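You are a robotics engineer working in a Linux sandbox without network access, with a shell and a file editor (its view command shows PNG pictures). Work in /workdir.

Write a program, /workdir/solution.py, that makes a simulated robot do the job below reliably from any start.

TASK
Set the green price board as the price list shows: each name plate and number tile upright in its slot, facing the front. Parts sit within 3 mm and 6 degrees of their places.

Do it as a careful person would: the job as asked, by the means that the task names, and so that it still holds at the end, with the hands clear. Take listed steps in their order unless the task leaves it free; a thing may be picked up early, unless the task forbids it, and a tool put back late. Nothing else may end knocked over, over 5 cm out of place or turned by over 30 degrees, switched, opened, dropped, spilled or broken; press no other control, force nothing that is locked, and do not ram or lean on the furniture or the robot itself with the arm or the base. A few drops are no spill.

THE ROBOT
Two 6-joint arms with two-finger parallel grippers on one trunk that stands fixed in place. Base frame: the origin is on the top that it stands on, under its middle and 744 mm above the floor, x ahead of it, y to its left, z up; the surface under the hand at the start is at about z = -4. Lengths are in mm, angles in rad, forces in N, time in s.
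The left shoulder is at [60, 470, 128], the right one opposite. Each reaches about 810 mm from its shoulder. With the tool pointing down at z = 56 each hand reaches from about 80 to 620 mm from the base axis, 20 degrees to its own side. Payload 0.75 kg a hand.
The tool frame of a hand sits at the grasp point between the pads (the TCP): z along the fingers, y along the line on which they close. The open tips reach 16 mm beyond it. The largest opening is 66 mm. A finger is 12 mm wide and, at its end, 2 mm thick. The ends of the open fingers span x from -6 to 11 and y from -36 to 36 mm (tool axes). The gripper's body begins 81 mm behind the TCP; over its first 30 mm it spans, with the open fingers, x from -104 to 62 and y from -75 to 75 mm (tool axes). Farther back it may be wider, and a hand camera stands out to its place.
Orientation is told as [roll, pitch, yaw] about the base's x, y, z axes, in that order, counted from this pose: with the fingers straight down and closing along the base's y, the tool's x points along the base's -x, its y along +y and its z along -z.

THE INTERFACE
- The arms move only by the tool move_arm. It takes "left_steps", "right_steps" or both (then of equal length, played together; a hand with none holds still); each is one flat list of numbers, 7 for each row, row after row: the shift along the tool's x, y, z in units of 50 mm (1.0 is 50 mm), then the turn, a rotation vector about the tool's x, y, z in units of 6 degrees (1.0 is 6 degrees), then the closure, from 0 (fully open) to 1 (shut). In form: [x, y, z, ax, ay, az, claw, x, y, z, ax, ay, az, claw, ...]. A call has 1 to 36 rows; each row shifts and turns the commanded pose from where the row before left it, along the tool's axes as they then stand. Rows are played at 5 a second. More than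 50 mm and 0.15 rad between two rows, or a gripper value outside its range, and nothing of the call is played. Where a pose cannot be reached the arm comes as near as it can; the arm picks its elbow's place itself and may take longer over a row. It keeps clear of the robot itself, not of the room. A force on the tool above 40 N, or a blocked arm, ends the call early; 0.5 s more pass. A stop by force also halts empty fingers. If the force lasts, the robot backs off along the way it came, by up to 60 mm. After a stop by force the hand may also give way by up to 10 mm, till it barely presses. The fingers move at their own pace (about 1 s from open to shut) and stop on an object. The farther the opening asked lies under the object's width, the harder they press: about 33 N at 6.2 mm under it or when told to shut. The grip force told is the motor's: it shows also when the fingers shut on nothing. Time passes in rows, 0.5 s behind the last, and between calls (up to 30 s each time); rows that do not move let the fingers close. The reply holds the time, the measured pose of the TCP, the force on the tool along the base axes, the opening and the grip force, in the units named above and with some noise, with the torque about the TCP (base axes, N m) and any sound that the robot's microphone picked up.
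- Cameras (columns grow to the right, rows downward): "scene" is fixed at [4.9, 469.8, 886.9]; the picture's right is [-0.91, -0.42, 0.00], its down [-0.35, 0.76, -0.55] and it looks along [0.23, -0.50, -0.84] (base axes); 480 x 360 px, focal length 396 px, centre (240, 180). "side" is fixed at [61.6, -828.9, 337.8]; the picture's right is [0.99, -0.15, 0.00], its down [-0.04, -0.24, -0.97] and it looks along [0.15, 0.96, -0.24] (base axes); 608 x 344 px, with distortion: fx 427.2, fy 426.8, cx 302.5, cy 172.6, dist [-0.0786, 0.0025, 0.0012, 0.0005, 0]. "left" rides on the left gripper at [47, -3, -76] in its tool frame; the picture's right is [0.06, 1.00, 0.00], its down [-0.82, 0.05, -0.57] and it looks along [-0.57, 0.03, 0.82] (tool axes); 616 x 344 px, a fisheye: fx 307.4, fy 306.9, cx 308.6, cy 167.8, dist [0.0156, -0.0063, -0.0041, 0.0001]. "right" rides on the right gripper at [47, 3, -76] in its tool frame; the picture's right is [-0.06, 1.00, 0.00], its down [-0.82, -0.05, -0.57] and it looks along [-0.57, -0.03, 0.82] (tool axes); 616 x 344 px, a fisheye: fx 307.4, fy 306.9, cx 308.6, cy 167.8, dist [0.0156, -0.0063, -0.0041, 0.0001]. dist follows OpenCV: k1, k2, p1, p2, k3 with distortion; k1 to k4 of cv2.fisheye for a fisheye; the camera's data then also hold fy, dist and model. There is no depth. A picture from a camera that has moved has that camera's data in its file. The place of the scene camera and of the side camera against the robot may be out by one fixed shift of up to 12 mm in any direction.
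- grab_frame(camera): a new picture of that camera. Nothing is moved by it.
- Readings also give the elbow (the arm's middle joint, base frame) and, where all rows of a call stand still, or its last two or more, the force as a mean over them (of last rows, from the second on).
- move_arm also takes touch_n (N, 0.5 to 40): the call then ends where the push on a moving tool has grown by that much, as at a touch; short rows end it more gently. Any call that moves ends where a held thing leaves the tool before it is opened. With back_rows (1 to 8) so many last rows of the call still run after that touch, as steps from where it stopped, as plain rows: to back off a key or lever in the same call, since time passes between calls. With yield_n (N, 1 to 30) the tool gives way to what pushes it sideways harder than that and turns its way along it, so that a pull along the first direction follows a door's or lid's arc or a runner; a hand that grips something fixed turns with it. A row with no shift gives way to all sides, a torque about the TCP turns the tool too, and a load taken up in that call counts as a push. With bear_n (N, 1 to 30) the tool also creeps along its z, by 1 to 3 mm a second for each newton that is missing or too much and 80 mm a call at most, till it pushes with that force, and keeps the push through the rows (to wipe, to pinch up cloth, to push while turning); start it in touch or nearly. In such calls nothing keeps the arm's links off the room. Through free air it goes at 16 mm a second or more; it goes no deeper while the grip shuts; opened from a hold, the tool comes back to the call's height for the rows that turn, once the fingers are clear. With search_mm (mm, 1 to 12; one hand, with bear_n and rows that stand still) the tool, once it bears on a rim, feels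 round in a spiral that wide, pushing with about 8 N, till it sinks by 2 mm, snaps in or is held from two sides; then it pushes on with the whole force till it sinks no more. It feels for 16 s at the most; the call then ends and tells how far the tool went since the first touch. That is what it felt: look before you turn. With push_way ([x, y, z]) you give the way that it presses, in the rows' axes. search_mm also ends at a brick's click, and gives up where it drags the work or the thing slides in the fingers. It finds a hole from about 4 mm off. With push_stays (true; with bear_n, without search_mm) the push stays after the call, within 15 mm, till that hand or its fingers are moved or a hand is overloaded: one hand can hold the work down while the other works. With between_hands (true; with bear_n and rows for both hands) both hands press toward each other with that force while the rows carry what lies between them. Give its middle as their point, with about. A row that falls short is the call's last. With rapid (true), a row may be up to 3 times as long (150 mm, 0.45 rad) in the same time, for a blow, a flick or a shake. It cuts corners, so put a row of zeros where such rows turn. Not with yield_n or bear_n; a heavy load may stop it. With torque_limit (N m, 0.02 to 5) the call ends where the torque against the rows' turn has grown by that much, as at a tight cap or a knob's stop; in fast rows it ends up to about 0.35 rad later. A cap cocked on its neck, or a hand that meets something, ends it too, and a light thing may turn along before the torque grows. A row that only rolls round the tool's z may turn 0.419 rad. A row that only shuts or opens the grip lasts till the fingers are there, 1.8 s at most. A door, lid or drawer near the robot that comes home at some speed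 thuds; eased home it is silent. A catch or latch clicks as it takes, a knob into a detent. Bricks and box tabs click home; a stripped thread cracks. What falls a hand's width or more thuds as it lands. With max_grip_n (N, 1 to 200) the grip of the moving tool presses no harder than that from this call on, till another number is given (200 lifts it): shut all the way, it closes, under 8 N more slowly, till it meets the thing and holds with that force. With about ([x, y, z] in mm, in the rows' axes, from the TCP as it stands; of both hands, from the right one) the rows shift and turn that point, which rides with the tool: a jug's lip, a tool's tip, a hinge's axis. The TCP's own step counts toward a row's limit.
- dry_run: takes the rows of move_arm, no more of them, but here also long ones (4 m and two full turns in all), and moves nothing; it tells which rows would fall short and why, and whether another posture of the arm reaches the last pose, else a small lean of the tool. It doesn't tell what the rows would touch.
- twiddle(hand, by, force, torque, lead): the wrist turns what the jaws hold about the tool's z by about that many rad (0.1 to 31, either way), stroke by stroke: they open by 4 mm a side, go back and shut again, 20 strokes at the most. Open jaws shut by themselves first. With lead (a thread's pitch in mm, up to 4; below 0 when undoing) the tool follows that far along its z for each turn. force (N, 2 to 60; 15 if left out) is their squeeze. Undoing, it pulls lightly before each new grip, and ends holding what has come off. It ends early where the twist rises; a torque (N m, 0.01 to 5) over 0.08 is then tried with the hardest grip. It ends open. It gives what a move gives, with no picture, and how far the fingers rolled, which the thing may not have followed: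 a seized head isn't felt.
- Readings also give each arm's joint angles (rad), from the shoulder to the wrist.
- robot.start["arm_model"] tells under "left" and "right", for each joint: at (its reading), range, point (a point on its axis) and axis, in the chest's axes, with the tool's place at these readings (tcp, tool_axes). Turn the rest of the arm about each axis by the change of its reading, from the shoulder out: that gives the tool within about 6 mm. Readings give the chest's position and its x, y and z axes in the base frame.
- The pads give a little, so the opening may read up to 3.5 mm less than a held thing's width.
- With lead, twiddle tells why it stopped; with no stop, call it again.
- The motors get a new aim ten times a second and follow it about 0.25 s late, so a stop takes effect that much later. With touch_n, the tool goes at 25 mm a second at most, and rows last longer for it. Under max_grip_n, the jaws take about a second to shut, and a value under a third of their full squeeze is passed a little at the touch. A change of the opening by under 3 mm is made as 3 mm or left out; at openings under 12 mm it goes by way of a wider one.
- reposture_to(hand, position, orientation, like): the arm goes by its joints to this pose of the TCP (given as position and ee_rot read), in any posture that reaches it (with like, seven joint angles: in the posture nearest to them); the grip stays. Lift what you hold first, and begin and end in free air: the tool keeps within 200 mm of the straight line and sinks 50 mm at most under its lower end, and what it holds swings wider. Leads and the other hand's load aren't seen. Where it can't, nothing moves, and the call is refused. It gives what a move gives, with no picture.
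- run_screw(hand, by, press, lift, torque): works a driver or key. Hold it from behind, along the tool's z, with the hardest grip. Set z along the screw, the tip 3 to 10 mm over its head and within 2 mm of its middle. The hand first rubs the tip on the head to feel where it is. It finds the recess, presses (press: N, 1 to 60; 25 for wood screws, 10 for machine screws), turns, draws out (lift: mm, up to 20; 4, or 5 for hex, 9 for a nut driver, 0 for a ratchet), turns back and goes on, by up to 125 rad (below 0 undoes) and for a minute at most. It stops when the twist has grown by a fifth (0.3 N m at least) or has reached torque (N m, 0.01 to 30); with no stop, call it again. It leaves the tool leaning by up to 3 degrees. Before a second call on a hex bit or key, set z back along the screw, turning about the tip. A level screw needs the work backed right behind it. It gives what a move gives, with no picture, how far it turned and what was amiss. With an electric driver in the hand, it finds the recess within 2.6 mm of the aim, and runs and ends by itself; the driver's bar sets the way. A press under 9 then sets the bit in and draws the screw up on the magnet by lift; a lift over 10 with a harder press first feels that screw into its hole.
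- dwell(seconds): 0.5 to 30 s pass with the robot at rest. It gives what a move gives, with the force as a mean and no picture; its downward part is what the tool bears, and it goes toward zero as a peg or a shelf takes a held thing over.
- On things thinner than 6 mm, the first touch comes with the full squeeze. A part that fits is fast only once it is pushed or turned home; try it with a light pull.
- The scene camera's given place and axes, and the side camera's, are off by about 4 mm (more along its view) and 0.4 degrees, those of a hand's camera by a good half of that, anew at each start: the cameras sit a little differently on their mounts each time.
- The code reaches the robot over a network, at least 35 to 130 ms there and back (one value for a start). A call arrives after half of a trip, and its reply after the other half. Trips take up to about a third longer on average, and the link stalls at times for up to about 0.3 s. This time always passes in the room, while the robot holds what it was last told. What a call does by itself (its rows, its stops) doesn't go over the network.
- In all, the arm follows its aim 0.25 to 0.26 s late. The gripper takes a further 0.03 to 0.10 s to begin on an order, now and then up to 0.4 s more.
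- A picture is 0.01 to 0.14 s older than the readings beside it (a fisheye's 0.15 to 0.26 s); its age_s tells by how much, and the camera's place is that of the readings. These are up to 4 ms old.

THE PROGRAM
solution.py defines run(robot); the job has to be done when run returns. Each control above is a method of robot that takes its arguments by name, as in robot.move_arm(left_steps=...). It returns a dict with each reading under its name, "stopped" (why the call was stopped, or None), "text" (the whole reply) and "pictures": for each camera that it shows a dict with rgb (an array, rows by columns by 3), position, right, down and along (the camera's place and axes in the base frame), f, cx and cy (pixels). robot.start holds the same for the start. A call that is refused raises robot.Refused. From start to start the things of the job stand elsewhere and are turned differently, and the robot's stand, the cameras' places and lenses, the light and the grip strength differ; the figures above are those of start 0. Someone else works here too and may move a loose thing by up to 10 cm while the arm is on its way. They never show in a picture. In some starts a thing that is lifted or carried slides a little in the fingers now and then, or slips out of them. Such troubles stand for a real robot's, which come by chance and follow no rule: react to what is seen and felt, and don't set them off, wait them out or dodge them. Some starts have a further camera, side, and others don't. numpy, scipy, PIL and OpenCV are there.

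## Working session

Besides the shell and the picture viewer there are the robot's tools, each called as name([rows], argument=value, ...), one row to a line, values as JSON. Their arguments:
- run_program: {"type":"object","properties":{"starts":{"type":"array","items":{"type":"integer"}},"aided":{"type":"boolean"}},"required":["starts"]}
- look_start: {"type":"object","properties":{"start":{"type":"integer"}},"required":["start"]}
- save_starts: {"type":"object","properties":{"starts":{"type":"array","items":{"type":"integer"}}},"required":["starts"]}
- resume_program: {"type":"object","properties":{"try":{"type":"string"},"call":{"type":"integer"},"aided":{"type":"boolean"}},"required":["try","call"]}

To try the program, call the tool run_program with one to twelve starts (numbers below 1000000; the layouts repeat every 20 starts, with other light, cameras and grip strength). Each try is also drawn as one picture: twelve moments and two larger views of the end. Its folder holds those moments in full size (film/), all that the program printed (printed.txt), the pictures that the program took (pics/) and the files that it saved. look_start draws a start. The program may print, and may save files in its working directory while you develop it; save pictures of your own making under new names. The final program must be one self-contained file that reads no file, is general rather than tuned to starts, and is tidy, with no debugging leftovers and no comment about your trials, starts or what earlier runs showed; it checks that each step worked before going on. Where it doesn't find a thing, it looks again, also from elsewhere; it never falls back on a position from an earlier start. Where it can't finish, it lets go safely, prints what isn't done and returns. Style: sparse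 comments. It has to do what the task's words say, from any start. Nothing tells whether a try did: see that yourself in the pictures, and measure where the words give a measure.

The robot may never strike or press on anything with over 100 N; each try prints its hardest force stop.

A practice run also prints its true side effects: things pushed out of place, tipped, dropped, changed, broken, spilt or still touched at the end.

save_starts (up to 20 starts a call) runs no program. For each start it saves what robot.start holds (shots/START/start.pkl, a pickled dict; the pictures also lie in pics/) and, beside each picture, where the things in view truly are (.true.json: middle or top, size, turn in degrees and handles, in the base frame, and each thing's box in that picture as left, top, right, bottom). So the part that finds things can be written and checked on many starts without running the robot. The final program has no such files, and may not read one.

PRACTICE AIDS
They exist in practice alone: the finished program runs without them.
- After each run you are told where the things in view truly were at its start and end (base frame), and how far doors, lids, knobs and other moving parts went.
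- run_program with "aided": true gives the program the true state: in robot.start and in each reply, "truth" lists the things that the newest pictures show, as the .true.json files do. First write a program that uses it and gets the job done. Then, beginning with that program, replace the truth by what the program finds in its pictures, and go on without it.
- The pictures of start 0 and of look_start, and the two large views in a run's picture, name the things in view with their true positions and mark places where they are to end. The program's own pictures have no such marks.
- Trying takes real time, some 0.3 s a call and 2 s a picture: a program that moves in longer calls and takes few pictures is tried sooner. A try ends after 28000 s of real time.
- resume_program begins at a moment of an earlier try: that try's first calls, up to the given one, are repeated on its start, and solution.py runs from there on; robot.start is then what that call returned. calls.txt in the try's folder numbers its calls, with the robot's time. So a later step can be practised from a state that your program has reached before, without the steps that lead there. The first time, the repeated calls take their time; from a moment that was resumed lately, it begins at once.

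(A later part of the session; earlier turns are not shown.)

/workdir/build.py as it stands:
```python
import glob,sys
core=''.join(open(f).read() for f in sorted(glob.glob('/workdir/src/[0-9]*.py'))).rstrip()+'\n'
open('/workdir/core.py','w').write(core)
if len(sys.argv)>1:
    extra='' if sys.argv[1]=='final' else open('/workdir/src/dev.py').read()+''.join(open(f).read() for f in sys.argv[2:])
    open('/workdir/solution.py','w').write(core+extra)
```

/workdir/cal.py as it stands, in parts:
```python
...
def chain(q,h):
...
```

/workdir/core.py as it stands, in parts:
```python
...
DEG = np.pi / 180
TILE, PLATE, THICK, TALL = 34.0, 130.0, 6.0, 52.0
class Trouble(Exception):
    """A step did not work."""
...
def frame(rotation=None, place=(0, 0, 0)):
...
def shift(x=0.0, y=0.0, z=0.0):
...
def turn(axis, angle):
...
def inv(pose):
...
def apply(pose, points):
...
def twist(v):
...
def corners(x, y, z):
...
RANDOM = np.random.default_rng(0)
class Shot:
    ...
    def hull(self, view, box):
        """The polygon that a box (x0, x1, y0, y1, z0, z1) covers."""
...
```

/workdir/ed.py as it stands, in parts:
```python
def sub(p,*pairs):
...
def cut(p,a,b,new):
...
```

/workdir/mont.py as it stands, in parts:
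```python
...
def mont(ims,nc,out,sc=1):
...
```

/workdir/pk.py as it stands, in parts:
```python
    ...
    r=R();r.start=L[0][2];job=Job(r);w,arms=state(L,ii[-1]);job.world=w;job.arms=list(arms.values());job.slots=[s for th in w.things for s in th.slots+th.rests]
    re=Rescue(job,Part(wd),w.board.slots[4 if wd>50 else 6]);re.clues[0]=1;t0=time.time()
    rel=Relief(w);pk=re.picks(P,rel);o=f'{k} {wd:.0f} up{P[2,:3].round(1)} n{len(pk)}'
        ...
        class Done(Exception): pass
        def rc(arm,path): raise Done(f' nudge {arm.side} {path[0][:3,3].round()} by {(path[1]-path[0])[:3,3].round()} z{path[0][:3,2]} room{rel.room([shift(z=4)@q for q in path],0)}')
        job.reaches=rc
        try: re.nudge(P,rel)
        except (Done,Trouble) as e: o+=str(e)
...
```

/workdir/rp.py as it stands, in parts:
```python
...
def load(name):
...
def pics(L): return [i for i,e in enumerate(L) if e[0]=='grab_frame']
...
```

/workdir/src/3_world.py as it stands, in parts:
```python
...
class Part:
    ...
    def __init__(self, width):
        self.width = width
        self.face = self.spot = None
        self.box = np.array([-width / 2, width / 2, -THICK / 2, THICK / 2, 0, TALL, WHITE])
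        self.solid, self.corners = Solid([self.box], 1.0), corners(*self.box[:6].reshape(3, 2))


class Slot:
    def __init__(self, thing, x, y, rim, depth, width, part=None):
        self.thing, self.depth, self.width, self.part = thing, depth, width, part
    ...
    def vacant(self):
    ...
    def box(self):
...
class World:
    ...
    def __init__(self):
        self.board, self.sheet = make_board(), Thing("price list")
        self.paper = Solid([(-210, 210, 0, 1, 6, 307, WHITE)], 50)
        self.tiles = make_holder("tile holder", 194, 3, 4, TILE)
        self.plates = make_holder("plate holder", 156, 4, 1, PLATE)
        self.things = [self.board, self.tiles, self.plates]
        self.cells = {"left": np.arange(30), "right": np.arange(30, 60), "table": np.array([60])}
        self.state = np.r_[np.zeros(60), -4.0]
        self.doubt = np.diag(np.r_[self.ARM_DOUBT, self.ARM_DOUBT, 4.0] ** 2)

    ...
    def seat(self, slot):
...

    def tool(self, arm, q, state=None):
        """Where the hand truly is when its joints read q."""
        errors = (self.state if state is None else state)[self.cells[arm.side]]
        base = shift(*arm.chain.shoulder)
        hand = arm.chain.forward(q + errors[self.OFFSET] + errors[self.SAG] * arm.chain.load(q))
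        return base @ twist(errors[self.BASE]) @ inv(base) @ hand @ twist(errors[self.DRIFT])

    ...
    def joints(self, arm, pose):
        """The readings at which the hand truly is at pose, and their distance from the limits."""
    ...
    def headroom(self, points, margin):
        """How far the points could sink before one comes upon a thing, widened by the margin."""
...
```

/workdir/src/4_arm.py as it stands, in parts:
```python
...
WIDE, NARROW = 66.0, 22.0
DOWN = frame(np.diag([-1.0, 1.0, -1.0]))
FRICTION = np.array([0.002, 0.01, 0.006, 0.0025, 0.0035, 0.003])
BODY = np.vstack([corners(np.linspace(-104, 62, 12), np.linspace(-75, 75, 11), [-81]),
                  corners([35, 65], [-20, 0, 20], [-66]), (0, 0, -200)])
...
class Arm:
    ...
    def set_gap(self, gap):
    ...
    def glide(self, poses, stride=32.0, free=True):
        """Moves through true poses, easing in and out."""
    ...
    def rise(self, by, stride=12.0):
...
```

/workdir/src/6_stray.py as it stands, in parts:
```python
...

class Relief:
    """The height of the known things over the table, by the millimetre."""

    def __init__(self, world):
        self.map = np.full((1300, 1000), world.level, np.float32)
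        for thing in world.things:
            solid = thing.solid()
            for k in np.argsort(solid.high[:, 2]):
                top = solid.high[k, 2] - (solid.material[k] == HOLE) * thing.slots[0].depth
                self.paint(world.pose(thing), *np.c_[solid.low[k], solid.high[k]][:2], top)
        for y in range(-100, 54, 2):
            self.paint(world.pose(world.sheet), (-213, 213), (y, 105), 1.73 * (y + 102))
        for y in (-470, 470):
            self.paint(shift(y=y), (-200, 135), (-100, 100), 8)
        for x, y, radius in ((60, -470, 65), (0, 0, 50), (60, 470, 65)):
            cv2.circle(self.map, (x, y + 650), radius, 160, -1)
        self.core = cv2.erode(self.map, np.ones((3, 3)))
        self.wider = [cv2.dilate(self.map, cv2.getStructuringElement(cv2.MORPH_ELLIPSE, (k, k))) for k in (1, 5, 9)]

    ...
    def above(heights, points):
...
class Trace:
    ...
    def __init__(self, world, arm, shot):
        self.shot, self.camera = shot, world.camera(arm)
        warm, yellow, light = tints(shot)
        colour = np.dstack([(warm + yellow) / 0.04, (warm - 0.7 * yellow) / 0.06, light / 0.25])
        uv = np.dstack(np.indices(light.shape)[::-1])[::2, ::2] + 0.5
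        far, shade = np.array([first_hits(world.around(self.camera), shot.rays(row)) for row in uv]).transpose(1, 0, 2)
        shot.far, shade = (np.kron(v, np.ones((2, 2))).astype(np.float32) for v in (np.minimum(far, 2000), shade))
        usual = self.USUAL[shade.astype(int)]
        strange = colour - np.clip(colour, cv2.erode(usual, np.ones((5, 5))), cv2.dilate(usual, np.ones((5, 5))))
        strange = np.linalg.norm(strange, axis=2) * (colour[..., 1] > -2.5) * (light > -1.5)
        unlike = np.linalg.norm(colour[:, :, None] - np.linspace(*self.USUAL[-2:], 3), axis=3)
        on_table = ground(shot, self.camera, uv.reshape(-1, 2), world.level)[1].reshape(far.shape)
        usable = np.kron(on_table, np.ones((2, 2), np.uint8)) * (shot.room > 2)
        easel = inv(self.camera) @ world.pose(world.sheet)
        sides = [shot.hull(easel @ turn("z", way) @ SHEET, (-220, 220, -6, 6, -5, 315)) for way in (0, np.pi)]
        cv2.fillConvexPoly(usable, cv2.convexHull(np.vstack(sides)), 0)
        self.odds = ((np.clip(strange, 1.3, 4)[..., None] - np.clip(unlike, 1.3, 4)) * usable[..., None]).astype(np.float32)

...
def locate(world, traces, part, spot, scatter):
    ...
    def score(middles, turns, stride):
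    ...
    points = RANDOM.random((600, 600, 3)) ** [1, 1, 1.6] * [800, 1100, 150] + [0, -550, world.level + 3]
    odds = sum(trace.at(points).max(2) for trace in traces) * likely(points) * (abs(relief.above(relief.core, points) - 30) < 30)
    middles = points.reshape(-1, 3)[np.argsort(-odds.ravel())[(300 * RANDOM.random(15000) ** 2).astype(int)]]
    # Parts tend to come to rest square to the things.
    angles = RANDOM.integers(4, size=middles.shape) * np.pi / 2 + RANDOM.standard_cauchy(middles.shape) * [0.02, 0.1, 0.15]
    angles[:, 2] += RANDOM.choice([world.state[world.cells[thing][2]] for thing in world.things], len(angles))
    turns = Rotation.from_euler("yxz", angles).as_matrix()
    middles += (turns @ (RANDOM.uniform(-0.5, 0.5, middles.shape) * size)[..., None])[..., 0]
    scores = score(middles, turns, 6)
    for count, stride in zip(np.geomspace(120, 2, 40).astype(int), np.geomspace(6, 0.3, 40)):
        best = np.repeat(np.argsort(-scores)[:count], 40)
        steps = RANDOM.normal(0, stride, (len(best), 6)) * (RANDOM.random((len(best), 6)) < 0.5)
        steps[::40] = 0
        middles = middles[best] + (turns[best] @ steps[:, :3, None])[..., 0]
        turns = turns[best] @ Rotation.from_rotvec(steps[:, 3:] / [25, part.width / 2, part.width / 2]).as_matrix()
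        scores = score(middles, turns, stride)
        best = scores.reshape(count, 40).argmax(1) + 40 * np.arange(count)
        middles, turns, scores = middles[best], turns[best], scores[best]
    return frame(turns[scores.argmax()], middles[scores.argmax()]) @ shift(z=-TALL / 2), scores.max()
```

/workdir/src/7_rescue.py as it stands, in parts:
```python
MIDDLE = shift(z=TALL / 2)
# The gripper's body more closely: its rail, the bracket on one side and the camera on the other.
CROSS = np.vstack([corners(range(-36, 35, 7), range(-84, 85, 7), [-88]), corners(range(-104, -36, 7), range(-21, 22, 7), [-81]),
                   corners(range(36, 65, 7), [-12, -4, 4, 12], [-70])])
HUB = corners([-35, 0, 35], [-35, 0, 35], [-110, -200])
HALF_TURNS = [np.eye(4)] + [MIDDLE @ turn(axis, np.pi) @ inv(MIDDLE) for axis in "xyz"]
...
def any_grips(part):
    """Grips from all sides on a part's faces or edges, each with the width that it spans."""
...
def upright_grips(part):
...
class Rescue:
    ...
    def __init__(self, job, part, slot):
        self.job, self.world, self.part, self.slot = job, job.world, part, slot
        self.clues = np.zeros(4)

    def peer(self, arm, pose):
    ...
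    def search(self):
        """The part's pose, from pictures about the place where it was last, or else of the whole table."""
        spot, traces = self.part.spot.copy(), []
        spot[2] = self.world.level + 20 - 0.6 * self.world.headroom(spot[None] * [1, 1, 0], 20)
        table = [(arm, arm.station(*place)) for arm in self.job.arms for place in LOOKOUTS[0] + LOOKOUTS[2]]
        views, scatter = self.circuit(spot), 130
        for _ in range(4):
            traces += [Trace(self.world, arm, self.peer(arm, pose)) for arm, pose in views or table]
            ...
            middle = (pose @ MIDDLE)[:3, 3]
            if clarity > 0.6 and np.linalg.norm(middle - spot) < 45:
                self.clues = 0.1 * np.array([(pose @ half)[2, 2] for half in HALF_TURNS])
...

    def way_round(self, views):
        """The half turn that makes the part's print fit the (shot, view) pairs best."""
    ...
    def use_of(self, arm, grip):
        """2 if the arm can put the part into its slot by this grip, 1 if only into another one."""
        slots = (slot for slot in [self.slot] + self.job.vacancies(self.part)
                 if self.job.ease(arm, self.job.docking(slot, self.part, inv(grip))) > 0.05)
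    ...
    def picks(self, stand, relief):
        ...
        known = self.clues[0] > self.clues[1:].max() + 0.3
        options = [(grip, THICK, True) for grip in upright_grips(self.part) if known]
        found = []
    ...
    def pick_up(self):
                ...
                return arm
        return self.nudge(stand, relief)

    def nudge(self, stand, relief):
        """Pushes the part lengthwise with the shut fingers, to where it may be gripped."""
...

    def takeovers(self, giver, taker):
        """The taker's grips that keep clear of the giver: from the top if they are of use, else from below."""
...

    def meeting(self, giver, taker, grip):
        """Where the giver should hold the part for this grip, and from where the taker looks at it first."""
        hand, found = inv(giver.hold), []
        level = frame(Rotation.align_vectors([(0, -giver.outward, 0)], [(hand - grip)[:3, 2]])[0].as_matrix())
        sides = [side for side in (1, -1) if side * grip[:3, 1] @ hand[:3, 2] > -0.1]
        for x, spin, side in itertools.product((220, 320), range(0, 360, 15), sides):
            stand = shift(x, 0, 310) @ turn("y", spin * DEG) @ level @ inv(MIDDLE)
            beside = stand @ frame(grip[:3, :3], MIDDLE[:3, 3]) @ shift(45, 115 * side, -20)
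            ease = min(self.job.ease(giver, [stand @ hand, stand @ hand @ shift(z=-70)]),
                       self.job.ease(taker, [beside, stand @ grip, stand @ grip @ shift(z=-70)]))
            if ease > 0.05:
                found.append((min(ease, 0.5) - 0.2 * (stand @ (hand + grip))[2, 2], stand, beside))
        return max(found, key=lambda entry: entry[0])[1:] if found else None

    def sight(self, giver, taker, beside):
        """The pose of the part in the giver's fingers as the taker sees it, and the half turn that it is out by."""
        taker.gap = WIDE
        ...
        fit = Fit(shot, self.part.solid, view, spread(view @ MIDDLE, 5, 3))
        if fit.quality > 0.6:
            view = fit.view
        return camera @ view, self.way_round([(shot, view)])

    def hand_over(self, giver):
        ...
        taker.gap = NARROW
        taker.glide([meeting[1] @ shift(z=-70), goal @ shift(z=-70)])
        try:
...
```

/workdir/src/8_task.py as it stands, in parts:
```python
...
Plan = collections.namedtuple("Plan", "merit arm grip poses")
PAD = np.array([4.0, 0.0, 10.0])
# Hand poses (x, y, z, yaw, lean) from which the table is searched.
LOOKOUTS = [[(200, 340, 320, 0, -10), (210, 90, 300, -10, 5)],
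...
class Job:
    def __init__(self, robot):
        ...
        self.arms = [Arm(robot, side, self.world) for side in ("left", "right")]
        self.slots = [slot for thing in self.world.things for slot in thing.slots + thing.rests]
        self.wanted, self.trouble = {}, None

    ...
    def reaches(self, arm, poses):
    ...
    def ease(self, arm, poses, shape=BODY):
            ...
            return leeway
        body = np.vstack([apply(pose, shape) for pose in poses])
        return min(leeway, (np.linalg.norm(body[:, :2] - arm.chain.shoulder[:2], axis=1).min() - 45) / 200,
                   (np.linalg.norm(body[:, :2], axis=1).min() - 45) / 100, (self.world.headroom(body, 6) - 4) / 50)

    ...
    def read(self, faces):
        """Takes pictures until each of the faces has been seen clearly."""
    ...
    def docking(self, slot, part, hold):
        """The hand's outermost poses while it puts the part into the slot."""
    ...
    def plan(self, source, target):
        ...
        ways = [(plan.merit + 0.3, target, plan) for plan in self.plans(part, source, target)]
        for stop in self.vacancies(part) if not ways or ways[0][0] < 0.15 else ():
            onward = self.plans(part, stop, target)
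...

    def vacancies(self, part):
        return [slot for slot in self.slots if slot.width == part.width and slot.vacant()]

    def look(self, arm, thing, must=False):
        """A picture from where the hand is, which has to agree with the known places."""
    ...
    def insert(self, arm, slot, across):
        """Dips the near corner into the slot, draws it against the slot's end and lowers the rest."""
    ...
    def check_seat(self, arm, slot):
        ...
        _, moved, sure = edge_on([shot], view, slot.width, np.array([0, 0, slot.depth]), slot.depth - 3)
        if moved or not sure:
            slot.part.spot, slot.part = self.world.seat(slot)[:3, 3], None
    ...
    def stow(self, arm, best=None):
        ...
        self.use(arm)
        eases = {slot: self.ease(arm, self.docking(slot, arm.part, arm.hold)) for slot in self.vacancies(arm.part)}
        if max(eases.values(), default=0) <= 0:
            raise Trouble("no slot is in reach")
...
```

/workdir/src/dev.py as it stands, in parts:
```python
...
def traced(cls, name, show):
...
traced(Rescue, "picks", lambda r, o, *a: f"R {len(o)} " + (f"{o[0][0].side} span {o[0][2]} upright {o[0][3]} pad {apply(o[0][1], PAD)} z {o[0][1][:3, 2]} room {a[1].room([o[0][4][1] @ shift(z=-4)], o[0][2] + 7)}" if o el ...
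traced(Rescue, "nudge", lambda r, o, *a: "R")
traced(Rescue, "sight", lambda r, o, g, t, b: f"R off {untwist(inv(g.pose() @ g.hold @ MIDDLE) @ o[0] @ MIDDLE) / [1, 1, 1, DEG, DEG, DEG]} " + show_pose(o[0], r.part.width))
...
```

```bash
cd /workdir && cat ed.py && cat > /tmp/e.py <<'E'
import sys;sys.path.insert(0,'/workdir')
from ed import *
sub('src/3_world.py',('''        self.face = self.spot = None
''','''        self.face = self.spot = None
        # What speaks for it being the way round that it is taken to be, and for each half turn from that.
        self.clues = np.array([1.0, 0, 0, 0])
'''),('''corners(*self.box[:6].reshape(3, 2))
''','''corners(*self.box[:6].reshape(3, 2))

    def certain(self):
        return self.clues[0] > self.clues[1:].max() + 0.3
'''))
sub('src/6_stray.py',('(0, 0, 50)','(0, 0, 56)'),
('''        self.odds = (''','''        cv2.fillConvexPoly(usable, shot.hull(inv(self.camera), (-55, 55, -55, 55, -8, 130)), 0)
        self.odds = ('''),
('''    scores = score(middles, turns, 6)
''','''    for k, slot in enumerate(world.vacancies(part)):
        middles[k], turns[k] = apply(world.seat(slot), MIDDLE[:3, 3]), world.seat(slot)[:3, :3]
    scores = score(middles, turns, 6)
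'''),
('@ shift(z=-TALL / 2), scores.max()','@ inv(MIDDLE), scores.max()'),
('''class Relief:''','''MIDDLE = shift(z=TALL / 2)


class Relief:'''))
sub('src/3_world.py',('''        self.cells = {"left"''','''        self.slots = [slot for thing in self.things for slot in thing.slots + thing.rests]
        self.cells = {"left"'''),('''    def tool(self, arm''','''    def vacancies(self, part):
        return [slot for slot in self.slots if slot.width == part.width and slot.vacant()]

    def tool(self, arm'''))
sub('src/8_task.py',('''    def vacancies(self, part):
        return [slot for slot in self.slots if slot.width == part.width and slot.vacant()]

''',''),('''        self.slots = [slot for thing in self.world.things for slot in thing.slots + thing.rests]
''','''        self.slots = self.world.slots
'''),('for stop in self.vacancies(part)','for stop in self.world.vacancies(part)'),
('''        eases = {slot: self.ease(arm, self.docking(slot, arm.part, arm.hold)) for slot in self.vacancies(arm.part)}''',
'''        eases = {slot: self.ease(arm, self.docking(slot, arm.part, arm.hold))
                 for slot in self.world.vacancies(arm.part)}'''),
('''        body = np.vstack([apply(pose, shape) for pose in poses])
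''','''        body, shape = (np.vstack([apply(pose, points) for pose in poses]) for points in (BODY, shape))
'''),('self.world.headroom(body, 6)','self.world.headroom(shape, 6)'),
('if moved or not sure:','if moved or not sure or not slot.part.certain():'))
p='src/7_rescue.py'
s=open(p).read().replace('self.job.vacancies','self.world.vacancies').replace('MIDDLE = shift(z=TALL / 2)\n','').replace('''        self.clues = np.zeros(4)
''','').replace('self.clues','self.part.clues');open(p,'w').write(s)
sub(p,('''        known = self.part.clues[0] > self.part.clues[1:].max() + 0.3
''',''),('upright_grips(self.part) if known]','upright_grips(self.part) if self.part.certain()]'),
('np.linalg.norm(middle - spot) < 45','np.linalg.norm((middle - spot) * [1, 1, 0.4]) < 50'),
('self.nudge(stand, relief)','self.drag(stand, relief)'))
cut(p,'    def nudge(','    def takeovers(','''    def drags(self, stand, relief):
        """Level shifts of the part that nothing is in the way of, each with its promise for a grip."""
        size = np.array([self.part.width, THICK, TALL])
        body = apply(stand @ MIDDLE, corners(np.linspace(-0.47, 0.47, 9), [0], np.linspace(-0.47, 0.47, 7)) * size)
        steep = [(stand @ grip, span) for grip, span in any_grips(self.part) if (stand @ grip)[2, 2] < -0.93][::3]
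        for heading in range(0, 360, 10):
            for far in range(5, 130, 5):
                move = far * turn("z", heading * DEG)[:3, 0]
                sink = relief.above(relief.core, body + move).min()
                if sink < -1:
                    break
                if far in (20, 45, 80, 125):
                    there = shift(*move[:2], 7 - max(sink, 3))
                    grips = sum(relief.room([there @ pose], span + 7) for pose, span in steep)
                    reach = min(np.linalg.norm((body.mean(0) + move - arm.chain.shoulder)[:2]) for arm in self.job.arms)
                    yield np.log1p(grips) - abs(reach - np.clip(reach, 210, 500)) / 12 - far / 100 - sink / 40, move

    def drag(self, stand, relief):
        """Presses the shut fingers on the part and draws it to where it can be gripped."""
        size, found = np.array([self.part.width, THICK, TALL]), []
        up = np.eye(3)[abs(stand[2, :3]).argmax()] * np.sign(stand[2, :3])
        for promise, move in 60 * sorted(self.drags(stand, relief), key=lambda entry: -entry[0])[:25]:
            aside = RANDOM.uniform(-1, 1, 3) * np.maximum(size / 2 - 7, 0) * (up == 0)
            hand = twist([0, 0, 0, *RANDOM.normal(0, 0.2, 2), 0]) @ turn("z", RANDOM.uniform(0, 2 * np.pi)) @ DOWN
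            touch = shift(*apply(stand @ MIDDLE, aside + up * size / 2)) @ hand @ shift(*-TIP)
            path = [shift(*share * move) @ touch for share in np.linspace(0, 1, 9)]
            for arm in self.job.arms:
                ease = self.job.ease(arm, path[::8], HUB)
                room = ease > 0 and relief.room(path, 0)
                if room:
                    found.append((promise + room + 10 * min(ease, 0.3) - np.linalg.norm(aside) / 30, arm, path[::8]))
        for _, arm, (start, end) in sorted(found, key=lambda entry: -entry[0])[:40]:
            if self.job.reaches(arm, [shift(z=70) @ start, start, end]):
                self.peer(arm, shift(z=70) @ start)
                arm.set_gap(0.0)
                arm.glide([shift(z=8) @ start], 12)
                for pose in (start, end):
                    arm.glide([shift(z=-4) @ pose], 6, free=False)
                self.part.spot = (stand @ MIDDLE + end - start)[:3, 3]
                return arm.rise(70)
        raise Trouble("a fallen part cannot be gripped")

''')
sub('src/8_task.py',('PAD = np.array([4.0, 0.0, 10.0])\n',''))
sub('src/4_arm.py',('DOWN = frame(','PAD, TIP = np.array([4.0, 0.0, 10.0]), np.array([4.0, 0.0, 15.0])\nDOWN = frame('))
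cut(p,'    def meeting(','    def sight(','''    def meeting(self, giver, taker, grip):
        """Where the giver should hold the part for this grip, and from where the taker looks at it first."""
        hand, found = inv(giver.hold), []
        level = frame(Rotation.align_vectors([(0, -giver.outward, 0)], [(hand - grip)[:3, 2]])[0].as_matrix())
        side = np.sign(grip[:3, 1] @ (hand[:3, 2] - [0, 0.3, 0]))
        for x, spin, slant in itertools.product((220, 320), range(0, 360, 15), (35, 50)):
            stand = shift(x, 0, 310) @ turn("y", spin * DEG) @ level @ inv(MIDDLE)
            beside = stand @ frame(grip[:3, :3], MIDDLE[:3, 3]) @ turn("x", side * slant * DEG) @ shift(35, 0, -80)
            poses = [beside, stand @ grip @ shift(z=-70), stand @ grip]
            swing = np.ptp([self.world.joints(taker, pose)[0] for pose in poses], axis=0).max()
            ease = min(self.job.ease(giver, [stand @ hand, stand @ hand @ shift(z=-70)]), self.job.ease(taker, poses))
            if ease > 0.05 and swing < 2:
                found.append((min(ease, 0.5) - 0.2 * (stand @ (hand + grip))[2, 2] + slant / 200, stand, beside))
        return max(found, key=lambda entry: entry[0])[1:] if found else None

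''')
sub(p,('''        if fit.quality > 0.6:
            view = fit.view
        return camera @ view, self.way_round([(shot, view)])
''','''        if fit.quality < 0.6:
            return camera @ view, HALF_TURNS[0]
        return camera @ fit.view, self.way_round([(shot, fit.view)])
'''),('taker.glide([meeting[1] @ shift(z=-70), goal @ shift(z=-70)])','taker.glide([goal @ shift(z=-70)])'))
sub('src/dev.py',('r.clues','r.part.clues'),('traced(Rescue, "nudge", lambda r, o, *a: "R")','traced(Rescue, "drag", lambda r, o, *a: f"R to {r.part.spot}")'))
E
python3 /tmp/e.py && python3 build.py && python3 - <<'E'
import re
s=open('/workdir/pk.py').read().replace('re.clues[0]=1;','').replace('re.nudge','re.drag').replace("{path[0][:3,3].round()} by {(path[1]-path[0])[:3,3].round()}","{path[1][:3,3].round()} by {(path[2]-path[1])[:3,3].round()}")
open('/workdir/pk.py','w').write(s)
E
time python3 pk.py
```

```text
def sub(p,*pairs):
    s=open(p).read()
    for a,b in pairs:
        assert s.count(a)==1,(p,a,s.count(a));s=s.replace(a,b)
    open(p,'w').write(s)
def cut(p,a,b,new):
    s=open(p).read();i=s.index(a);j=s.index(b,i+1) if b else len(s);open(p,'w').write(s[:i]+new+s[j:])
0 34 up[0. 0. 1.] n132 right span6.0 True pad[ 0.  0. 32.] z[-0.2  0.  -1. ] room2 0s
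1 130 up[-0. -1.  0.] n69 left span52.0 False pad[54.  0. 26.] z[ 0.  1. -0.] room3 d69 > right z[-0.  0.  1.] down-0.7 d70 > left z[ 0.  0. -1.] down-0.0 1s
2 34 up[ 0. -0.  1.] n407 right span6.0 True pad[ 0.  0. 32.] z[ 0.  0. -1.] room3 1s
3 34 up[-0.   0.4  0.9] n17 right span6.0 False pad[-6.  0. 41.] z[ 0.  0. -1.] room2 d1 > left z[-0.  0.  1.] down-0.0 d10 > right z[ 0.  0. -1.] down0.0 1s
4 130 up[0. 0. 1.] n345 left span6.0 True pad[-41.   0.  35.] z[ 0.  0. -1.] room3 1s
5 34 up[-0. -1.  0.] n101 right span34.0 False pad[ 0.  0. 26.] z[0. 1. 0.] room3 d12 > left z[ 0.  0. -1.] down-0.7 1s
6 130 up[0. 0. 1.] n413 left span6.0 True pad[-41.   0.  35.] z[ 0.  0. -1.] room3 1s
7 34 up[0.  0.1 1. ] n129 right span6.0 True pad[ 0.  0. 32.] z[ 0.  0. -1.] room3 0s
8 130 up[ 0.3 -1.   0. ] n144 left span52.0 False pad[ 0.  0. 26.] z[-0.3  1.  -0. ] room3 d31 > right z[-0.5  0.  -0.9] down-0.7 1s
9 34 up[-1.   0.1  0. ] n2 left span52.0 False pad[-6. -3. 26.] z[ 1. -0.  0.] room1 d5 > right z[-0.9 -0.   0.5] down-0.2 d5 > left z[ 0.  0. -1.] down-0.1 2s
10 130 up[-0.3 -1.   0. ] n150 left span52.0 False pad[ 0.  0. 26.] z[ 0.3  1.  -0. ] room3 d28 > right z[-0.3  0.  -1. ] down-0.7 1s
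11 34 up[-0.1  0.4  0.9] n14 right span34.0 False pad[ 0.  3. 17.] z[-0.  -0.5 -0.9] room1 d1 > left z[-0.  0.  1.] down-0.2 d10 > right z[ 0.  0. -1.] down-0.0 1s
12 130 up[-0.1 -0.2  1. ] n347 left span6.0 True pad[41.  0. 35.] z[ 0.1 -0.  -1. ] room3 1s
13 34 up[0.1 1.  0. ] n0 nudge right [ 389. -120.   12.] by [-20.  -3.   0.] z[ 0.13  0.19 -0.97] room3 2s
14 130 up[-0.  0.  1.] n333 left span6.0 True pad[-41.   0.  35.] z[ 0.  0. -1.] room3 1s
15 34 up[-0.  -0.8  0.6] n25 right span34.0 False pad[-0. -1. 23.] z[ 0.   0.9 -0.5] room3 d2 > left z[-0.  0.  1.] down-0.5 d10 > right z[ 0.  0. -1.] down-0.0 1s
16 130 up[-0.1 -0.   1. ] n169 left span6.0 True pad[-41.   0.  35.] z[ 0.1  0.  -1. ] room3 1s
17 34 up[-0. -1.  0.] n29 right span34.0 False pad[ 0.  0. 23.] z[0. 1. 0.] room3 d7 > left z[ 0.5  0.  -0.9] down-0.7 1s
18 130 up[0. 1. 0.] n73 left span52.0 False pad[14.  0. 26.] z[-0.3 -1.   0. ] room3 d44 > right z[-0.  0.  1.] down-0.6 d70 > left z[ 0.  0. -1.] down-0.0 1s
19 34 up[ 0. -1.  0.] n0 nudge right [ 310. -311.   45.] by [ -7. -19.   0.] z[ 0.09 -0.05 -0.99] room3 0s
20 130 up[-0.  0.  1.] n451 left span6.0 True pad[-41.   0.  35.] z[ 0.  0. -1.] room3 1s
21 34 up[0.4 0.1 0.9] n239 right span6.0 True pad[ 0.  0. 32.] z[-0.4  0.  -0.9] room3 1s
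22 130 up[-0.  0.  1.] n404 left span6.0 True pad[-41.   0.  35.] z[ 0.  0. -1.] room3 1s
real	0m22.737s
user	0m22.474s
sys	0m0.137s
```

```bash
cd /workdir && sed -i '$d' src/x5.py && tail -4 src/x5.py && python3 build.py dev src/x5.py
```

```text
        job.fill(slot)
        dbg("R END", slot not in job.undone(), show_pose(job.world.seat(slot), slot.width))
        if slot in job.undone():
            print("FAILED", len(LOG))
```

run_program(starts=[40,41,43,44], aided=true)

```text
start 40: the program ran to its end; ended at 1143 s after 426 calls; force stops 6, the hardest at 51 N; side effects: none; picture: runs/021_start40/film.png
truly, at the start (base frame, mm): price board middle [312.0, 19.0, 54.0], turned -99.0 degrees; kiwi name plate middle [369.0, 284.0, 57.0], turned -96.0 degrees; number zero tile middle [247.0, -206.0, 27.0], turned -106.0 degrees; number seven tile middle [323.0, -275.0, 47.0], turned -106.0 degrees; number five tile middle [266.0, -307.0, 37.0], turned -106.0 degrees; avocado name plate middle [232.0, 298.0, 27.0], turned -96.0 degrees; number one tile middle [222.0, -294.0, 27.0], turned -106.0 degrees; number four tile middle [279.0, -262.0, 37.0], turned -106.0 degrees; number eight tile middle [311.0, -319.0, 47.0], turned -106.0 degrees; lime name plate middle [278.0, 293.0, 37.0], turned -96.0 degrees; number zero tile middle [234.0, -250.0, 27.0], turned -106.0 degrees; number five tile middle [254.0, -351.0, 37.0], turned -106.0 degrees; number nine tile middle [298.0, -363.0, 47.0], turned -106.0 degrees; price list middle [525.0, 81.0, 127.0], turned -96.0 degrees; lemon name plate middle [323.0, 288.0, 47.0], turned -96.0 degrees; number six tile middle [335.0, -230.0, 47.0], turned -106.0 degrees
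truly, at the end (base frame, mm): price board middle [312.0, 19.0, 54.0], turned -99.0 degrees; kiwi name plate middle [276.0, 112.0, 32.0], turned -99.0 degrees; number zero tile middle [247.0, -206.0, 27.0], turned -106.0 degrees; number seven tile middle [323.0, -275.0, 47.0], turned -106.0 degrees; number five tile middle [266.0, -307.0, 37.0], turned -106.0 degrees; avocado name plate middle [187.0, 299.0, 7.0], turned -96.0 degrees; number one tile middle [307.0, -11.0, 64.0], turned -99.0 degrees; number four tile middle [299.0, -66.0, 64.0], turned -99.0 degrees; number eight tile middle [293.0, -108.0, 64.0], turned -99.0 degrees; lime name plate middle [278.0, 293.0, 37.0], turned -96.0 degrees; number zero tile middle [234.0, -249.0, 27.0], turned -105.0 degrees; number five tile middle [254.0, -351.0, 37.0], turned -106.0 degrees; number nine tile middle [298.0, -363.0, 47.0], turned -106.0 degrees; lemon name plate middle [320.0, 289.0, 47.0], turned -96.0 degrees; plate holder middle [300.0, 291.0, 18.0], turned -96.0 degrees; number two tile middle [210.0, -339.0, 27.0], turned -106.0 degrees
201 advance [0] it slipped from the fingers
293 advance [4] left arm: stopped in row 7 (left hand): the force on the tool passed its limit at 51 N (the readings
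320 advance [4] left arm: stopped in row 7 (left hand): the force on the tool passed its limit at 40 N (the readings
346 advance [4] left arm: stopped in row 7 (left hand): the force on the tool passed its limit at 43 N (the readings
374 advance [4] left arm: stopped in row 7 (left hand): the force on the tool passed its limit at 46 N (the readings
399 advance [4] left arm: stopped in row 8 (left hand): the force on the tool passed its limit at 43 N (the readings
427 advance [4] left arm: stopped in row 7 (left hand): the force on the tool passed its limit at 49 N (the readings
FAILED 427
calls 427 cpu 198

start 41: the program ran to its end; ended at 1994 s after 941 calls; force stops 0; side effects: none; picture: runs/021_start41/film.png
truly, at the start (base frame, mm): price board middle [268.0, 47.0, 53.0], turned -109.0 degrees; kiwi name plate middle [379.0, 380.0, 56.0], turned -78.0 degrees; number zero tile middle [93.0, -187.0, 26.0], turned -84.0 degrees; number seven tile middle [190.0, -222.0, 46.0], turned -84.0 degrees; number five tile middle [149.0, -273.0, 36.0], turned -84.0 degrees; avocado name plate middle [244.0, 351.0, 26.0], turned -78.0 degrees; number one tile middle [103.0, -278.0, 26.0], turned -84.0 degrees; number four tile middle [144.0, -228.0, 36.0], turned -84.0 degrees; number eight tile middle [195.0, -268.0, 46.0], turned -84.0 degrees; lime name plate middle [289.0, 360.0, 36.0], turned -78.0 degrees; number zero tile middle [98.0, -233.0, 26.0], turned -84.0 degrees; number five tile middle [154.0, -319.0, 36.0], turned -84.0 degrees; number nine tile middle [200.0, -314.0, 46.0], turned -84.0 degrees; price list middle [512.0, -39.0, 126.0], turned -95.0 degrees; number six tile middle [184.0, -177.0, 46.0], turned -84.0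 degrees; tile holder middle [147.0, -250.0, 12.0], turned -84.0 degrees
truly, at the end (base frame, mm): price board middle [268.0, 47.0, 53.0], turned -109.0 degrees; kiwi name plate middle [249.0, 145.0, 31.0], turned -109.0 degrees; number zero tile middle [93.0, -187.0, 26.0], turned -83.0 degrees; number seven tile middle [190.0, -222.0, 46.0], turned -83.0 degrees; number five tile middle [149.0, -273.0, 36.0], turned -83.0 degrees; avocado name plate middle [296.0, 129.0, 63.0], turned -109.0 degrees; number one tile middle [355.0, 147.0, 95.0], turned -109.0 degrees; number four tile middle [241.0, -35.0, 63.0], turned -109.0 degrees; number eight tile middle [227.0, -75.0, 63.0], turned -109.0 degrees; lime name plate middle [289.0, 360.0, 36.0], turned -78.0 degrees; number zero tile middle [98.0, -233.0, 26.0], turned -83.0 degrees; number five tile middle [154.0, -319.0, 36.0], turned -83.0 degrees; number nine tile middle [200.0, -314.0, 46.0], turned -83.0 degrees; lemon name plate middle [338.0, 371.0, 46.0], turned -78.0 degrees; plate holder middle [312.0, 365.0, 17.0], turned -78.0 degrees; price list middle [512.0, -39.0, 126.0], turned -95.0 degrees
132 advance [5] a fallen part cannot be gripped
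189 advance [5] a fallen part cannot be gripped
251 advance [5] a fallen part cannot be gripped
346 advance [5] a fallen part cannot be gripped
442 advance [5] a fallen part cannot be gripped
502 advance [5] a fallen part cannot be gripped
FAILED 502
649 advance [7] it does not enter its slot
667 advance [7] it does not enter its slot
677 advance [7] out of reach
723 advance [7] it does not enter its slot
741 advance [7] it does not enter its slot
759 advance [7] it does not enter its slot
FAILED 775
828 advance [0] it slipped from the fingers
calls 942 cpu 308

start 43: the program ran to its end; ended at 864 s after 357 calls; force stops 0; side effects: none; picture: runs/021_start43/film.png
truly, at the start (base frame, mm): price board middle [261.0, 46.0, 60.0], turned -87.0 degrees; kiwi name plate middle [302.0, 318.0, 63.0], turned -113.0 degrees; number zero tile middle [327.0, -186.0, 33.0], turned -101.0 degrees; number seven tile middle [408.0, -248.0, 53.0], turned -101.0 degrees; number five tile middle [354.0, -285.0, 43.0], turned -101.0 degrees; avocado name plate middle [176.0, 372.0, 33.0], turned -113.0 degrees; number one tile middle [309.0, -276.0, 33.0], turned -101.0 degrees; number four tile middle [363.0, -240.0, 43.0], turned -101.0 degrees; number eight tile middle [399.0, -294.0, 53.0], turned -101.0 degrees; lime name plate middle [218.0, 354.0, 43.0], turned -113.0 degrees; number zero tile middle [318.0, -231.0, 33.0], turned -101.0 degrees; number five tile middle [345.0, -330.0, 43.0], turned -101.0 degrees; number nine tile middle [390.0, -339.0, 53.0], turned -101.0 degrees; number three tile middle [372.0, -194.0, 43.0], turned -101.0 degrees; number six tile middle [417.0, -203.0, 53.0], turned -101.0 degrees; tile holder middle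 [358.0, -262.0, 19.0], turned -101.0 degrees
truly, at the end (base frame, mm): price board middle [261.0, 46.0, 60.0], turned -87.0 degrees; kiwi name plate middle [304.0, 319.0, 63.0], turned -113.0 degrees; number zero tile middle [212.0, 12.0, 38.0], turned -87.0 degrees; number seven tile middle [216.0, -44.0, 38.0], turned -87.0 degrees; number five tile middle [354.0, -285.0, 43.0], turned -101.0 degrees; avocado name plate middle [255.0, 132.0, 70.0], turned -87.0 degrees; number one tile middle [309.0, -276.0, 33.0], turned -101.0 degrees; number four tile middle [363.0, -239.0, 43.0], turned -101.0 degrees; number eight tile middle [399.0, -294.0, 53.0], turned -101.0 degrees; lime name plate middle [305.0, 135.0, 102.0], turned -87.0 degrees; number zero tile middle [321.0, -232.0, 33.0], turned -101.0 degrees; number five tile middle [345.0, -330.0, 43.0], turned -101.0 degrees; number nine tile middle [319.0, -79.0, 102.0], turned -87.0 degrees; lemon name plate middle [261.0, 337.0, 53.0], turned -112.0 degrees; plate holder middle [240.0, 345.0, 24.0], turned -113.0 degrees; price list middle [527.0, 115.0, 132.0], turned -92.0 degrees
calls 358 cpu 76

start 44: the program ran to its end; ended at 878 s after 337 calls; force stops 0; side effects: none; picture: runs/021_start44/film.png
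truly, at the start (base frame, mm): price board middle [280.0, 62.0, 51.0], turned -75.0 degrees; kiwi name plate middle [368.0, 355.0, 54.0], turned -114.0 degrees; number zero tile middle [301.0, -168.0, 24.0], turned -104.0 degrees; number seven tile middle [380.0, -235.0, 44.0], turned -104.0 degrees; number five tile middle [324.0, -268.0, 34.0], turned -104.0 degrees; avocado name plate middle [242.0, 411.0, 24.0], turned -114.0 degrees; number one tile middle [279.0, -258.0, 24.0], turned -104.0 degrees; number four tile middle [335.0, -224.0, 34.0], turned -104.0 degrees; number eight tile middle [369.0, -279.0, 44.0], turned -104.0 degrees; lime name plate middle [284.0, 393.0, 34.0], turned -114.0 degrees; number zero tile middle [290.0, -213.0, 24.0], turned -104.0 degrees; number five tile middle [313.0, -313.0, 34.0], turned -104.0 degrees; number nine tile middle [358.0, -324.0, 44.0], turned -104.0 degrees; price list middle [538.0, 88.0, 124.0], turned -96.0 degrees; number three tile middle [346.0, -179.0, 34.0], turned -104.0 degrees; number six tile middle [390.0, -190.0, 44.0], turned -104.0 degrees
truly, at the end (base frame, mm): price board middle [280.0, 62.0, 51.0], turned -75.0 degrees; kiwi name plate middle [210.0, 132.0, 29.0], turned -75.0 degrees; number zero tile middle [298.0, -168.0, 24.0], turned -104.0 degrees; number seven tile middle [379.0, -235.0, 44.0], turned -104.0 degrees; number five tile middle [350.0, -9.0, 93.0], turned -75.0 degrees; avocado name plate middle [242.0, 411.0, 24.0], turned -114.0 degrees; number one tile middle [279.0, -258.0, 24.0], turned -104.0 degrees; number four tile middle [335.0, -224.0, 34.0], turned -104.0 degrees; number eight tile middle [312.0, -62.0, 61.0], turned -75.0 degrees; lime name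 plate middle [307.0, 158.0, 93.0], turned -75.0 degrees; number zero tile middle [335.0, 45.0, 93.0], turned -76.0 degrees; number five tile middle [313.0, -313.0, 34.0], turned -104.0 degrees; number nine tile middle [358.0, -324.0, 44.0], turned -104.0 degrees; lemon name plate middle [326.0, 374.0, 44.0], turned -114.0 degrees; plate holder middle [305.0, 383.0, 15.0], turned -114.0 degrees; price list middle [538.0, 88.0, 124.0], turned -96.0 degrees
80 advance [7] the fingers missed it
107 advance [7] the fingers missed it
calls 338 cpu 106
```

```bash
cd /workdir && cat > nt.sh <<'E'
#!/bin/bash
# nt.sh run from to [pattern]
awk -F'[][]' -v a=$2 -v b=$3 '$2>=a && $2<=b' /workdir/runs/$1/notes.txt | grep -E "${4:- R |TROUBLE}" | sed -E 's/ +/ /g; s/\[ /[/g; s/ \]/]/g' | cut -c1-${5:-170}
E
chmod +x nt.sh; for r in 40 41 43 44; do ./nt.sh 021_start$r 0 999 "sight"; done; echo; ./nt.sh 021_start40 240 300; echo; ./nt.sh 021_start44 50 150
```

```text
[221] sight R off [0.7 1.7 0.4 -0.8 2. 0.1] [220.7 0.1 307.1] tilt 135 yaw 9 up[0.1 -0.7 -0.7] true kiwi name pl [3.3 0.9 -2.1] tilt 135 yaw 9.0
[231] sight R off [-0.3 0.8 1.8 -0.7 -0.1 -0.2] [321.8 0.7 313.] tilt 90 yaw -0 up[-0.3 -1. -0.] true kiwi name pl [3.2 0.3 -1.] tilt 89 yaw 0.0
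[535] sight R off [3.3 2.1 1.5 0. 3.7 0.2] [218.3 3.5 305.1] tilt 65 yaw 118 up[-0.9 0.3 0.4] true number four [4.7 1.5 -0.1] tilt 65 yaw 118.0
[609] sight R off [3.8 -2.3 -1.2 2.9 0.3 -1.4] [221.9 -3.7 309.6] tilt 135 yaw -88 up[-0.7 -0.1 -0.7] true number one t [0.1 3.7 -0.6] tilt 134 yaw -90.0
[622] sight R off [-3.6 0.3 1.1 -0.7 -2.6 0.1] [320.1 -0.1 312.2] tilt 91 yaw -4 up[-1. -0.3 -0.] true number one t [3.9 3.1 -2.2] tilt 92 yaw -5.0
[855] sight R off [-4. 0.4 0.6 0.6 -0.6 -0.5] [323.6 -0.2 308.4] tilt 52 yaw -169 up[0.5 -0.6 0.6] true kiwi name pl [0.4 2.2 0.6] tilt 52 yaw -169.0
[74] sight R off [0. -0. -0. -0. -0. -0.] [219.5 0.8 308.8] tilt 45 yaw 0 up[0. -0.7 0.7] true number zero [0.5 0.2 -1.8] tilt 53 yaw -2.0
[125] sight R off [-3.9 4.2 3.4 2.2 2.6 -4.9] [323. -2.8 305.4] tilt 87 yaw 177 up[0.1 -1. 0.] true number seven [-4. 2.8 3.6] tilt 90 yaw -180.0
[136] sight R off [2. -4.1 -8. -0.5 -0.7 2.6] [323.9 8.4 313.4] tilt 91 yaw -178 up[1. -0.3 -0.] true number seven [-3.9 -4.4 0.6] tilt 92 yaw -170.0
[237] sight R off [-2.1 -7.5 -3.7 4.5 0.1 -1.2] [314.1 -3.3 310.3] tilt 97 yaw 20 up[0.7 -0.7 -0.1] true avocado name [5.9 2.3 -6.3] tilt 100 yaw 20.0
[249] sight R off [0.4 -0.4 1.3 -0.7 -0.6 -0.4] [321.3 2. 310.1] tilt 91 yaw 0 up[0.3 -1. -0.] true avocado name [-0.3 -1. -0.1] tilt 90 yaw 0.0
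[316] sight R off [-1.3 2.2 -0.2 0.9 -1.9 -0.1] [223.4 2. 307.3] tilt 41 yaw -34 up[-0.6 0.3 0.8] true lime name pl [1.6 -4. -1.3] tilt 138 yaw 147.0
[323] sight R off [-1.2 2.3 0.6 -0.9 -0.5 -1.] [222.4 2.9 307.1] tilt 123 yaw 166 up[0.7 0.4 -0.5] true lime name pl [0.6 -3.9 -0.1] tilt 123 yaw 165.0
[335] sight R off [-0.3 -0.7 -2.9 -0.9 -1.1 -0.6] [320.6 -2. 311.1] tilt 91 yaw 1 up[0.3 -1. -0.] true lime name pl [-0.6 -0. -0.1] tilt 90 yaw 1.0
[135] sight R off [-7.2 4. 0.7 2.7 2.9 -5.9] [325.9 -0.3 303.5] tilt 88 yaw -174 up[0.2 -1. 0.] true number eight [-4.9 2.3 4.5] tilt 89 yaw 9.0
[140] sight R off [4.6 1.3 2.4 -0.3 0.6 0.5] [216.4 1.2 307.] tilt 89 yaw 177 up[-0.8 0.5 0.] true number eight [2.6 -0.2 1.] tilt 89 yaw 177.0
[268] sight R off [-0.3 -1.4 -0.3 0.2 0.4 -0.] [219.6 1.7 310.4] tilt 46 yaw -172 up[0.1 -0.7 0.7] true kiwi name pl [-1.6 -0.7 -1.4] tilt 46 yaw -171.0

[253] R END True [273.3 110.5 33.7] tilt 0 yaw -99 up[0. 0. 1.] true kiwi name pl [2.7 1.5 -1.7] tilt 0 yaw -99.0
[261] seize R left o4.9 True pad [-41.5 0. 35.1] F[2.2 -1.1 0.1]
[264] R DROP 0.1000114541470426
[272] R locate 6.3 [183.7 299. 5.6] tilt 108 yaw -96 up[-0. 0.9 -0.3] true avocado name [3.3 -0. 1.4] tilt 112 yaw -96.0
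[282] R locate 14.5 [183.6 299.1 5.8] tilt 108 yaw 84 up[0. -1. -0.3] true avocado name [3.4 -0.1 1.2] tilt 112 yaw -96.0
[282] way_round R [0. -7.8 -0. -7.3] False
[282] picks R 27 left span 52.0 upright False pad [0. 0. 26.] z [0. -1. 0.] room 3
[292] attempt TROUBLE advance [4] left arm: stopped in row 7 (left hand): the force on the tool passed its limit at 51 N (the readings are from after the stop); the comma
[300] R locate 6.4 [183.8 299.1 7.3] tilt 68 yaw -96 up[0. -0.9 0.4] true avocado name [3.2 -0.1 -0.3] tilt 112 yaw -96.0

[51] seize R right o4.9 True pad [0.8 -0. 33.] F[4.4 1. -0.4]
[54] R DROP 0.5349752439690642
[62] R locate 0.4 [292.3 -223.6 36.3] tilt 159 yaw -104 up[-0. -0.4 -0.9] true number eight [-0.3 0.6 -1.3] tilt 161 yaw 76.0
[71] R locate 1.3 [290.3 -224.1 35.8] tilt 161 yaw 76 up[-0. 0.3 -0.9] true number eight [1.7 1.1 -0.8] tilt 161 yaw 76.0
[71] way_round R [0.1 -3.3 -0.1 -3.2] False
[71] picks R 28 right span 6.0 upright False pad [-6. 0. 41.] z [0. 0. -1.] room 3
[79] attempt TROUBLE advance [7] the fingers missed it
[87] R locate 0.6 [292.5 -223.6 36.3] tilt 24 yaw -106 up[0. 0.4 0.9] true number eight [0.5 0.6 -1.3] tilt 159 yaw 76.0
[96] R locate 1.6 [292.2 -223.8 34.7] tilt 22 yaw -104 up[0. 0.4 0.9] true number eight [0.8 0.8 0.3] tilt 159 yaw 76.0
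[96] way_round R [0.1 -4.2 -0.1 -4.4] True
[96] picks R 15 right span 6.0 upright False pad [-6. 0. 41.] z [0. 0. -1.] room 2
[106] attempt TROUBLE advance [7] the fingers missed it
[114] R locate 0.8 [292.2 -224.8 36.2] tilt 155 yaw 76 up[-0. 0.4 -0.9] true number eight [0.8 1.8 -2.2] tilt 157 yaw 76.0
[123] R locate 2.1 [292.3 -224.8 34.] tilt 25 yaw -104 up[0. 0.4 0.9] true number eight [0.7 1.8 0.] tilt 157 yaw 76.0
[123] way_round R [0.1 -3.9 -0.1 -4.2] True
[123] picks R 14 right span 6.0 upright False pad [6. 0. 41.] z [-0.3 0. -1.] room 2
[130] seize R right o4.9 False pad [5.6 -0. 48.4] F[-12.7 -8.8 21.7]
[135] way_round R [0.6 -4.2 0.2 -3.9] False
[135] sight R off [-7.2 4. 0.7 2.7 2.9 -5.9] [325.9 -0.3 303.5] tilt 88 yaw -174 up[0.2 -1. 0.] true number eight [-4.9 2.3 4.5] tilt 89 yaw 9.0
[140] way_round R [1.6 -4.2 0.4 -3.9] True
[140] sight R off [4.6 1.3 2.4 -0.3 0.6 0.5] [216.4 1.2 307.] tilt 89 yaw 177 up[-0.8 0.5 0.] true number eight [2.6 -0.2 1.] tilt 89 yaw 177.0
[143] seize R left o4.9 True pad [0.4 0. 31.] F[-1.1 2.3 -0.1]
```

```bash
cd /workdir && ./nt.sh 021_start40 283 293 "glide|settle|dry|move_arm" 200; echo; ./nt.sh 021_start44 72 79 "glide|settle|dry|move_arm"; echo;  ./nt.sh 021_start41 80 260 " R |TROUBLE" 150 | grep -v way_round; cat > /tmp/a.py <<'E'
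import sys;sys.path.insert(0,'/workdir')
from rp import *
ims=[]
for r,ii in [('021_start40',(276,280,290)),('021_start44',(67,71,74)),('021_start41',(89,93,130))]:
    L=load(r);P=pics(L)
    for i in ii:
        i=min(P,key=lambda j:abs(j-i));ims.append(cv2.imread(L[i][2]['file']))
mont(ims,3,'/workdir/v/m.png',1)
E
python3 /tmp/a.py
```

```text
[283] dry_run ['every row is in reach: ']
[285] glide left to [158.9 297.5 82.] miss [-0.9 0.6 0.6] F[0.1 -0.5 1.8] o66.0
[287] glide left to [175.9 295.8 28.6] miss [-2.9 0.8 -0.2] F[-0.7 -0.6 1.5] o63.1
[290] settle [-0.1 -0.4 0.2]
[291] move_arm ['stopped: stopped in row 7 (left hand): the force on the tool passed its limit at 51 N (the readings are from after the stop); the commanded pose is now the measured one', 'stops so fa
[292] move_arm ['stops so far: 1, the hardest at 51 N']
[292] glide left to [179.1 294.9 39.9] miss [2.7 -1.7 -4.3] F[-0.5 -0.1 -3.4] o63.1
[293] move_arm ['stops so far: 1, the hardest at 51 N']
[293] glide left to [337.5 365.7 159.6] miss [5. 2.9 -3.4] F[-2.4 0.6 -1.3] o66.0

[72] dry_run ['every row is in reach: ']
[73] glide right to [262.6 -205.6 125.3] miss [0.4 -0.8 -0.4] F[1.2 3.3 0.5] o66.1
[75] glide right to [277.7 -210.3 80.] miss [-0.2 -0.1 -0.7] F[0. 0.4 1.5] o16.4
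[75] settle [-0.2 -0.1 -0.6]
[76] glide right to [284.6 -212.3 59.2] miss [0.2 -0.4 -1.] F[-0.2 0. 1.7] o16.4
[79] glide right to [284.4 -212.3 87.7] miss [-0.3 0.7 0.2] F[0. 0.7 -1.9] o16.8

[83] seize R right o5.0 True pad [0.4 -0. 31.8] F[0.6 3.2 -0.2]
[86] R DROP 0.33727499668125416
[94] R locate 0.5 [114.4 -396.3 34.5] tilt 60 yaw 171 up[0.9 -0. 0.5] true number five [39.6 77.3 1.5] tilt 0 yaw -83.0
[103] R locate 1.3 [120.7 -406. 25.7] tilt 86 yaw -24 up[-1. 0. 0.1] true number two t [-11.7 82. 0.3] tilt 0 yaw -83.0
[103] picks R 0 
[131] attempt TROUBLE advance [5] a fallen part cannot be gripped
[139] R locate 0.5 [114.4 -396.2 34.4] tilt 120 yaw 170 up[0.9 0. -0.5] true number five [39.6 77.2 1.6] tilt 0 yaw -83.0
[148] R locate 1.4 [132.9 -500.1 32.8] tilt 180 yaw 12 up[0. 0. -1.] true number two t [-23.9 176.1 -6.8] tilt 0 yaw -83.0
[175] R locate 1.6 [135.6 -501.5 18.7] tilt 23 yaw 13 up[0.4 0. 0.9] true number five [18.4 182.5 17.3] tilt 0 yaw -83.0
[175] picks R 13 right span 6.0 upright False pad [6. 0. 11.] z [-0.9 0. -0.5] room 3
[188] attempt TROUBLE advance [5] a fallen part cannot be gripped
[197] R locate 0.5 [114.7 -396.4 34.4] tilt 60 yaw 171 up[0.9 -0. 0.5] true number five [39.3 77.4 1.6] tilt 0 yaw -83.0
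[206] R locate 1.4 [134.8 -497.7 32.9] tilt 0 yaw -174 up[0. -0. 1.] true number two t [-25.8 173.7 -6.9] tilt 0 yaw -83.0
[233] R locate 1.5 [137.1 -498.5 18.2] tilt 162 yaw -171 up[-0.3 0. -1.] true number five [16.9 179.5 17.8] tilt 0 yaw -83.0
[233] picks R 17 right span 6.0 upright False pad [6. 0. 11.] z [-0.7 0. -0.7] room 3
[250] attempt TROUBLE advance [5] a fallen part cannot be gripped
[259] R locate 0.5 [114.8 -396.3 34.3] tilt 61 yaw 169 up[0.9 -0. 0.5] true number five [39.2 77.3 1.7] tilt 0 yaw -83.0
```

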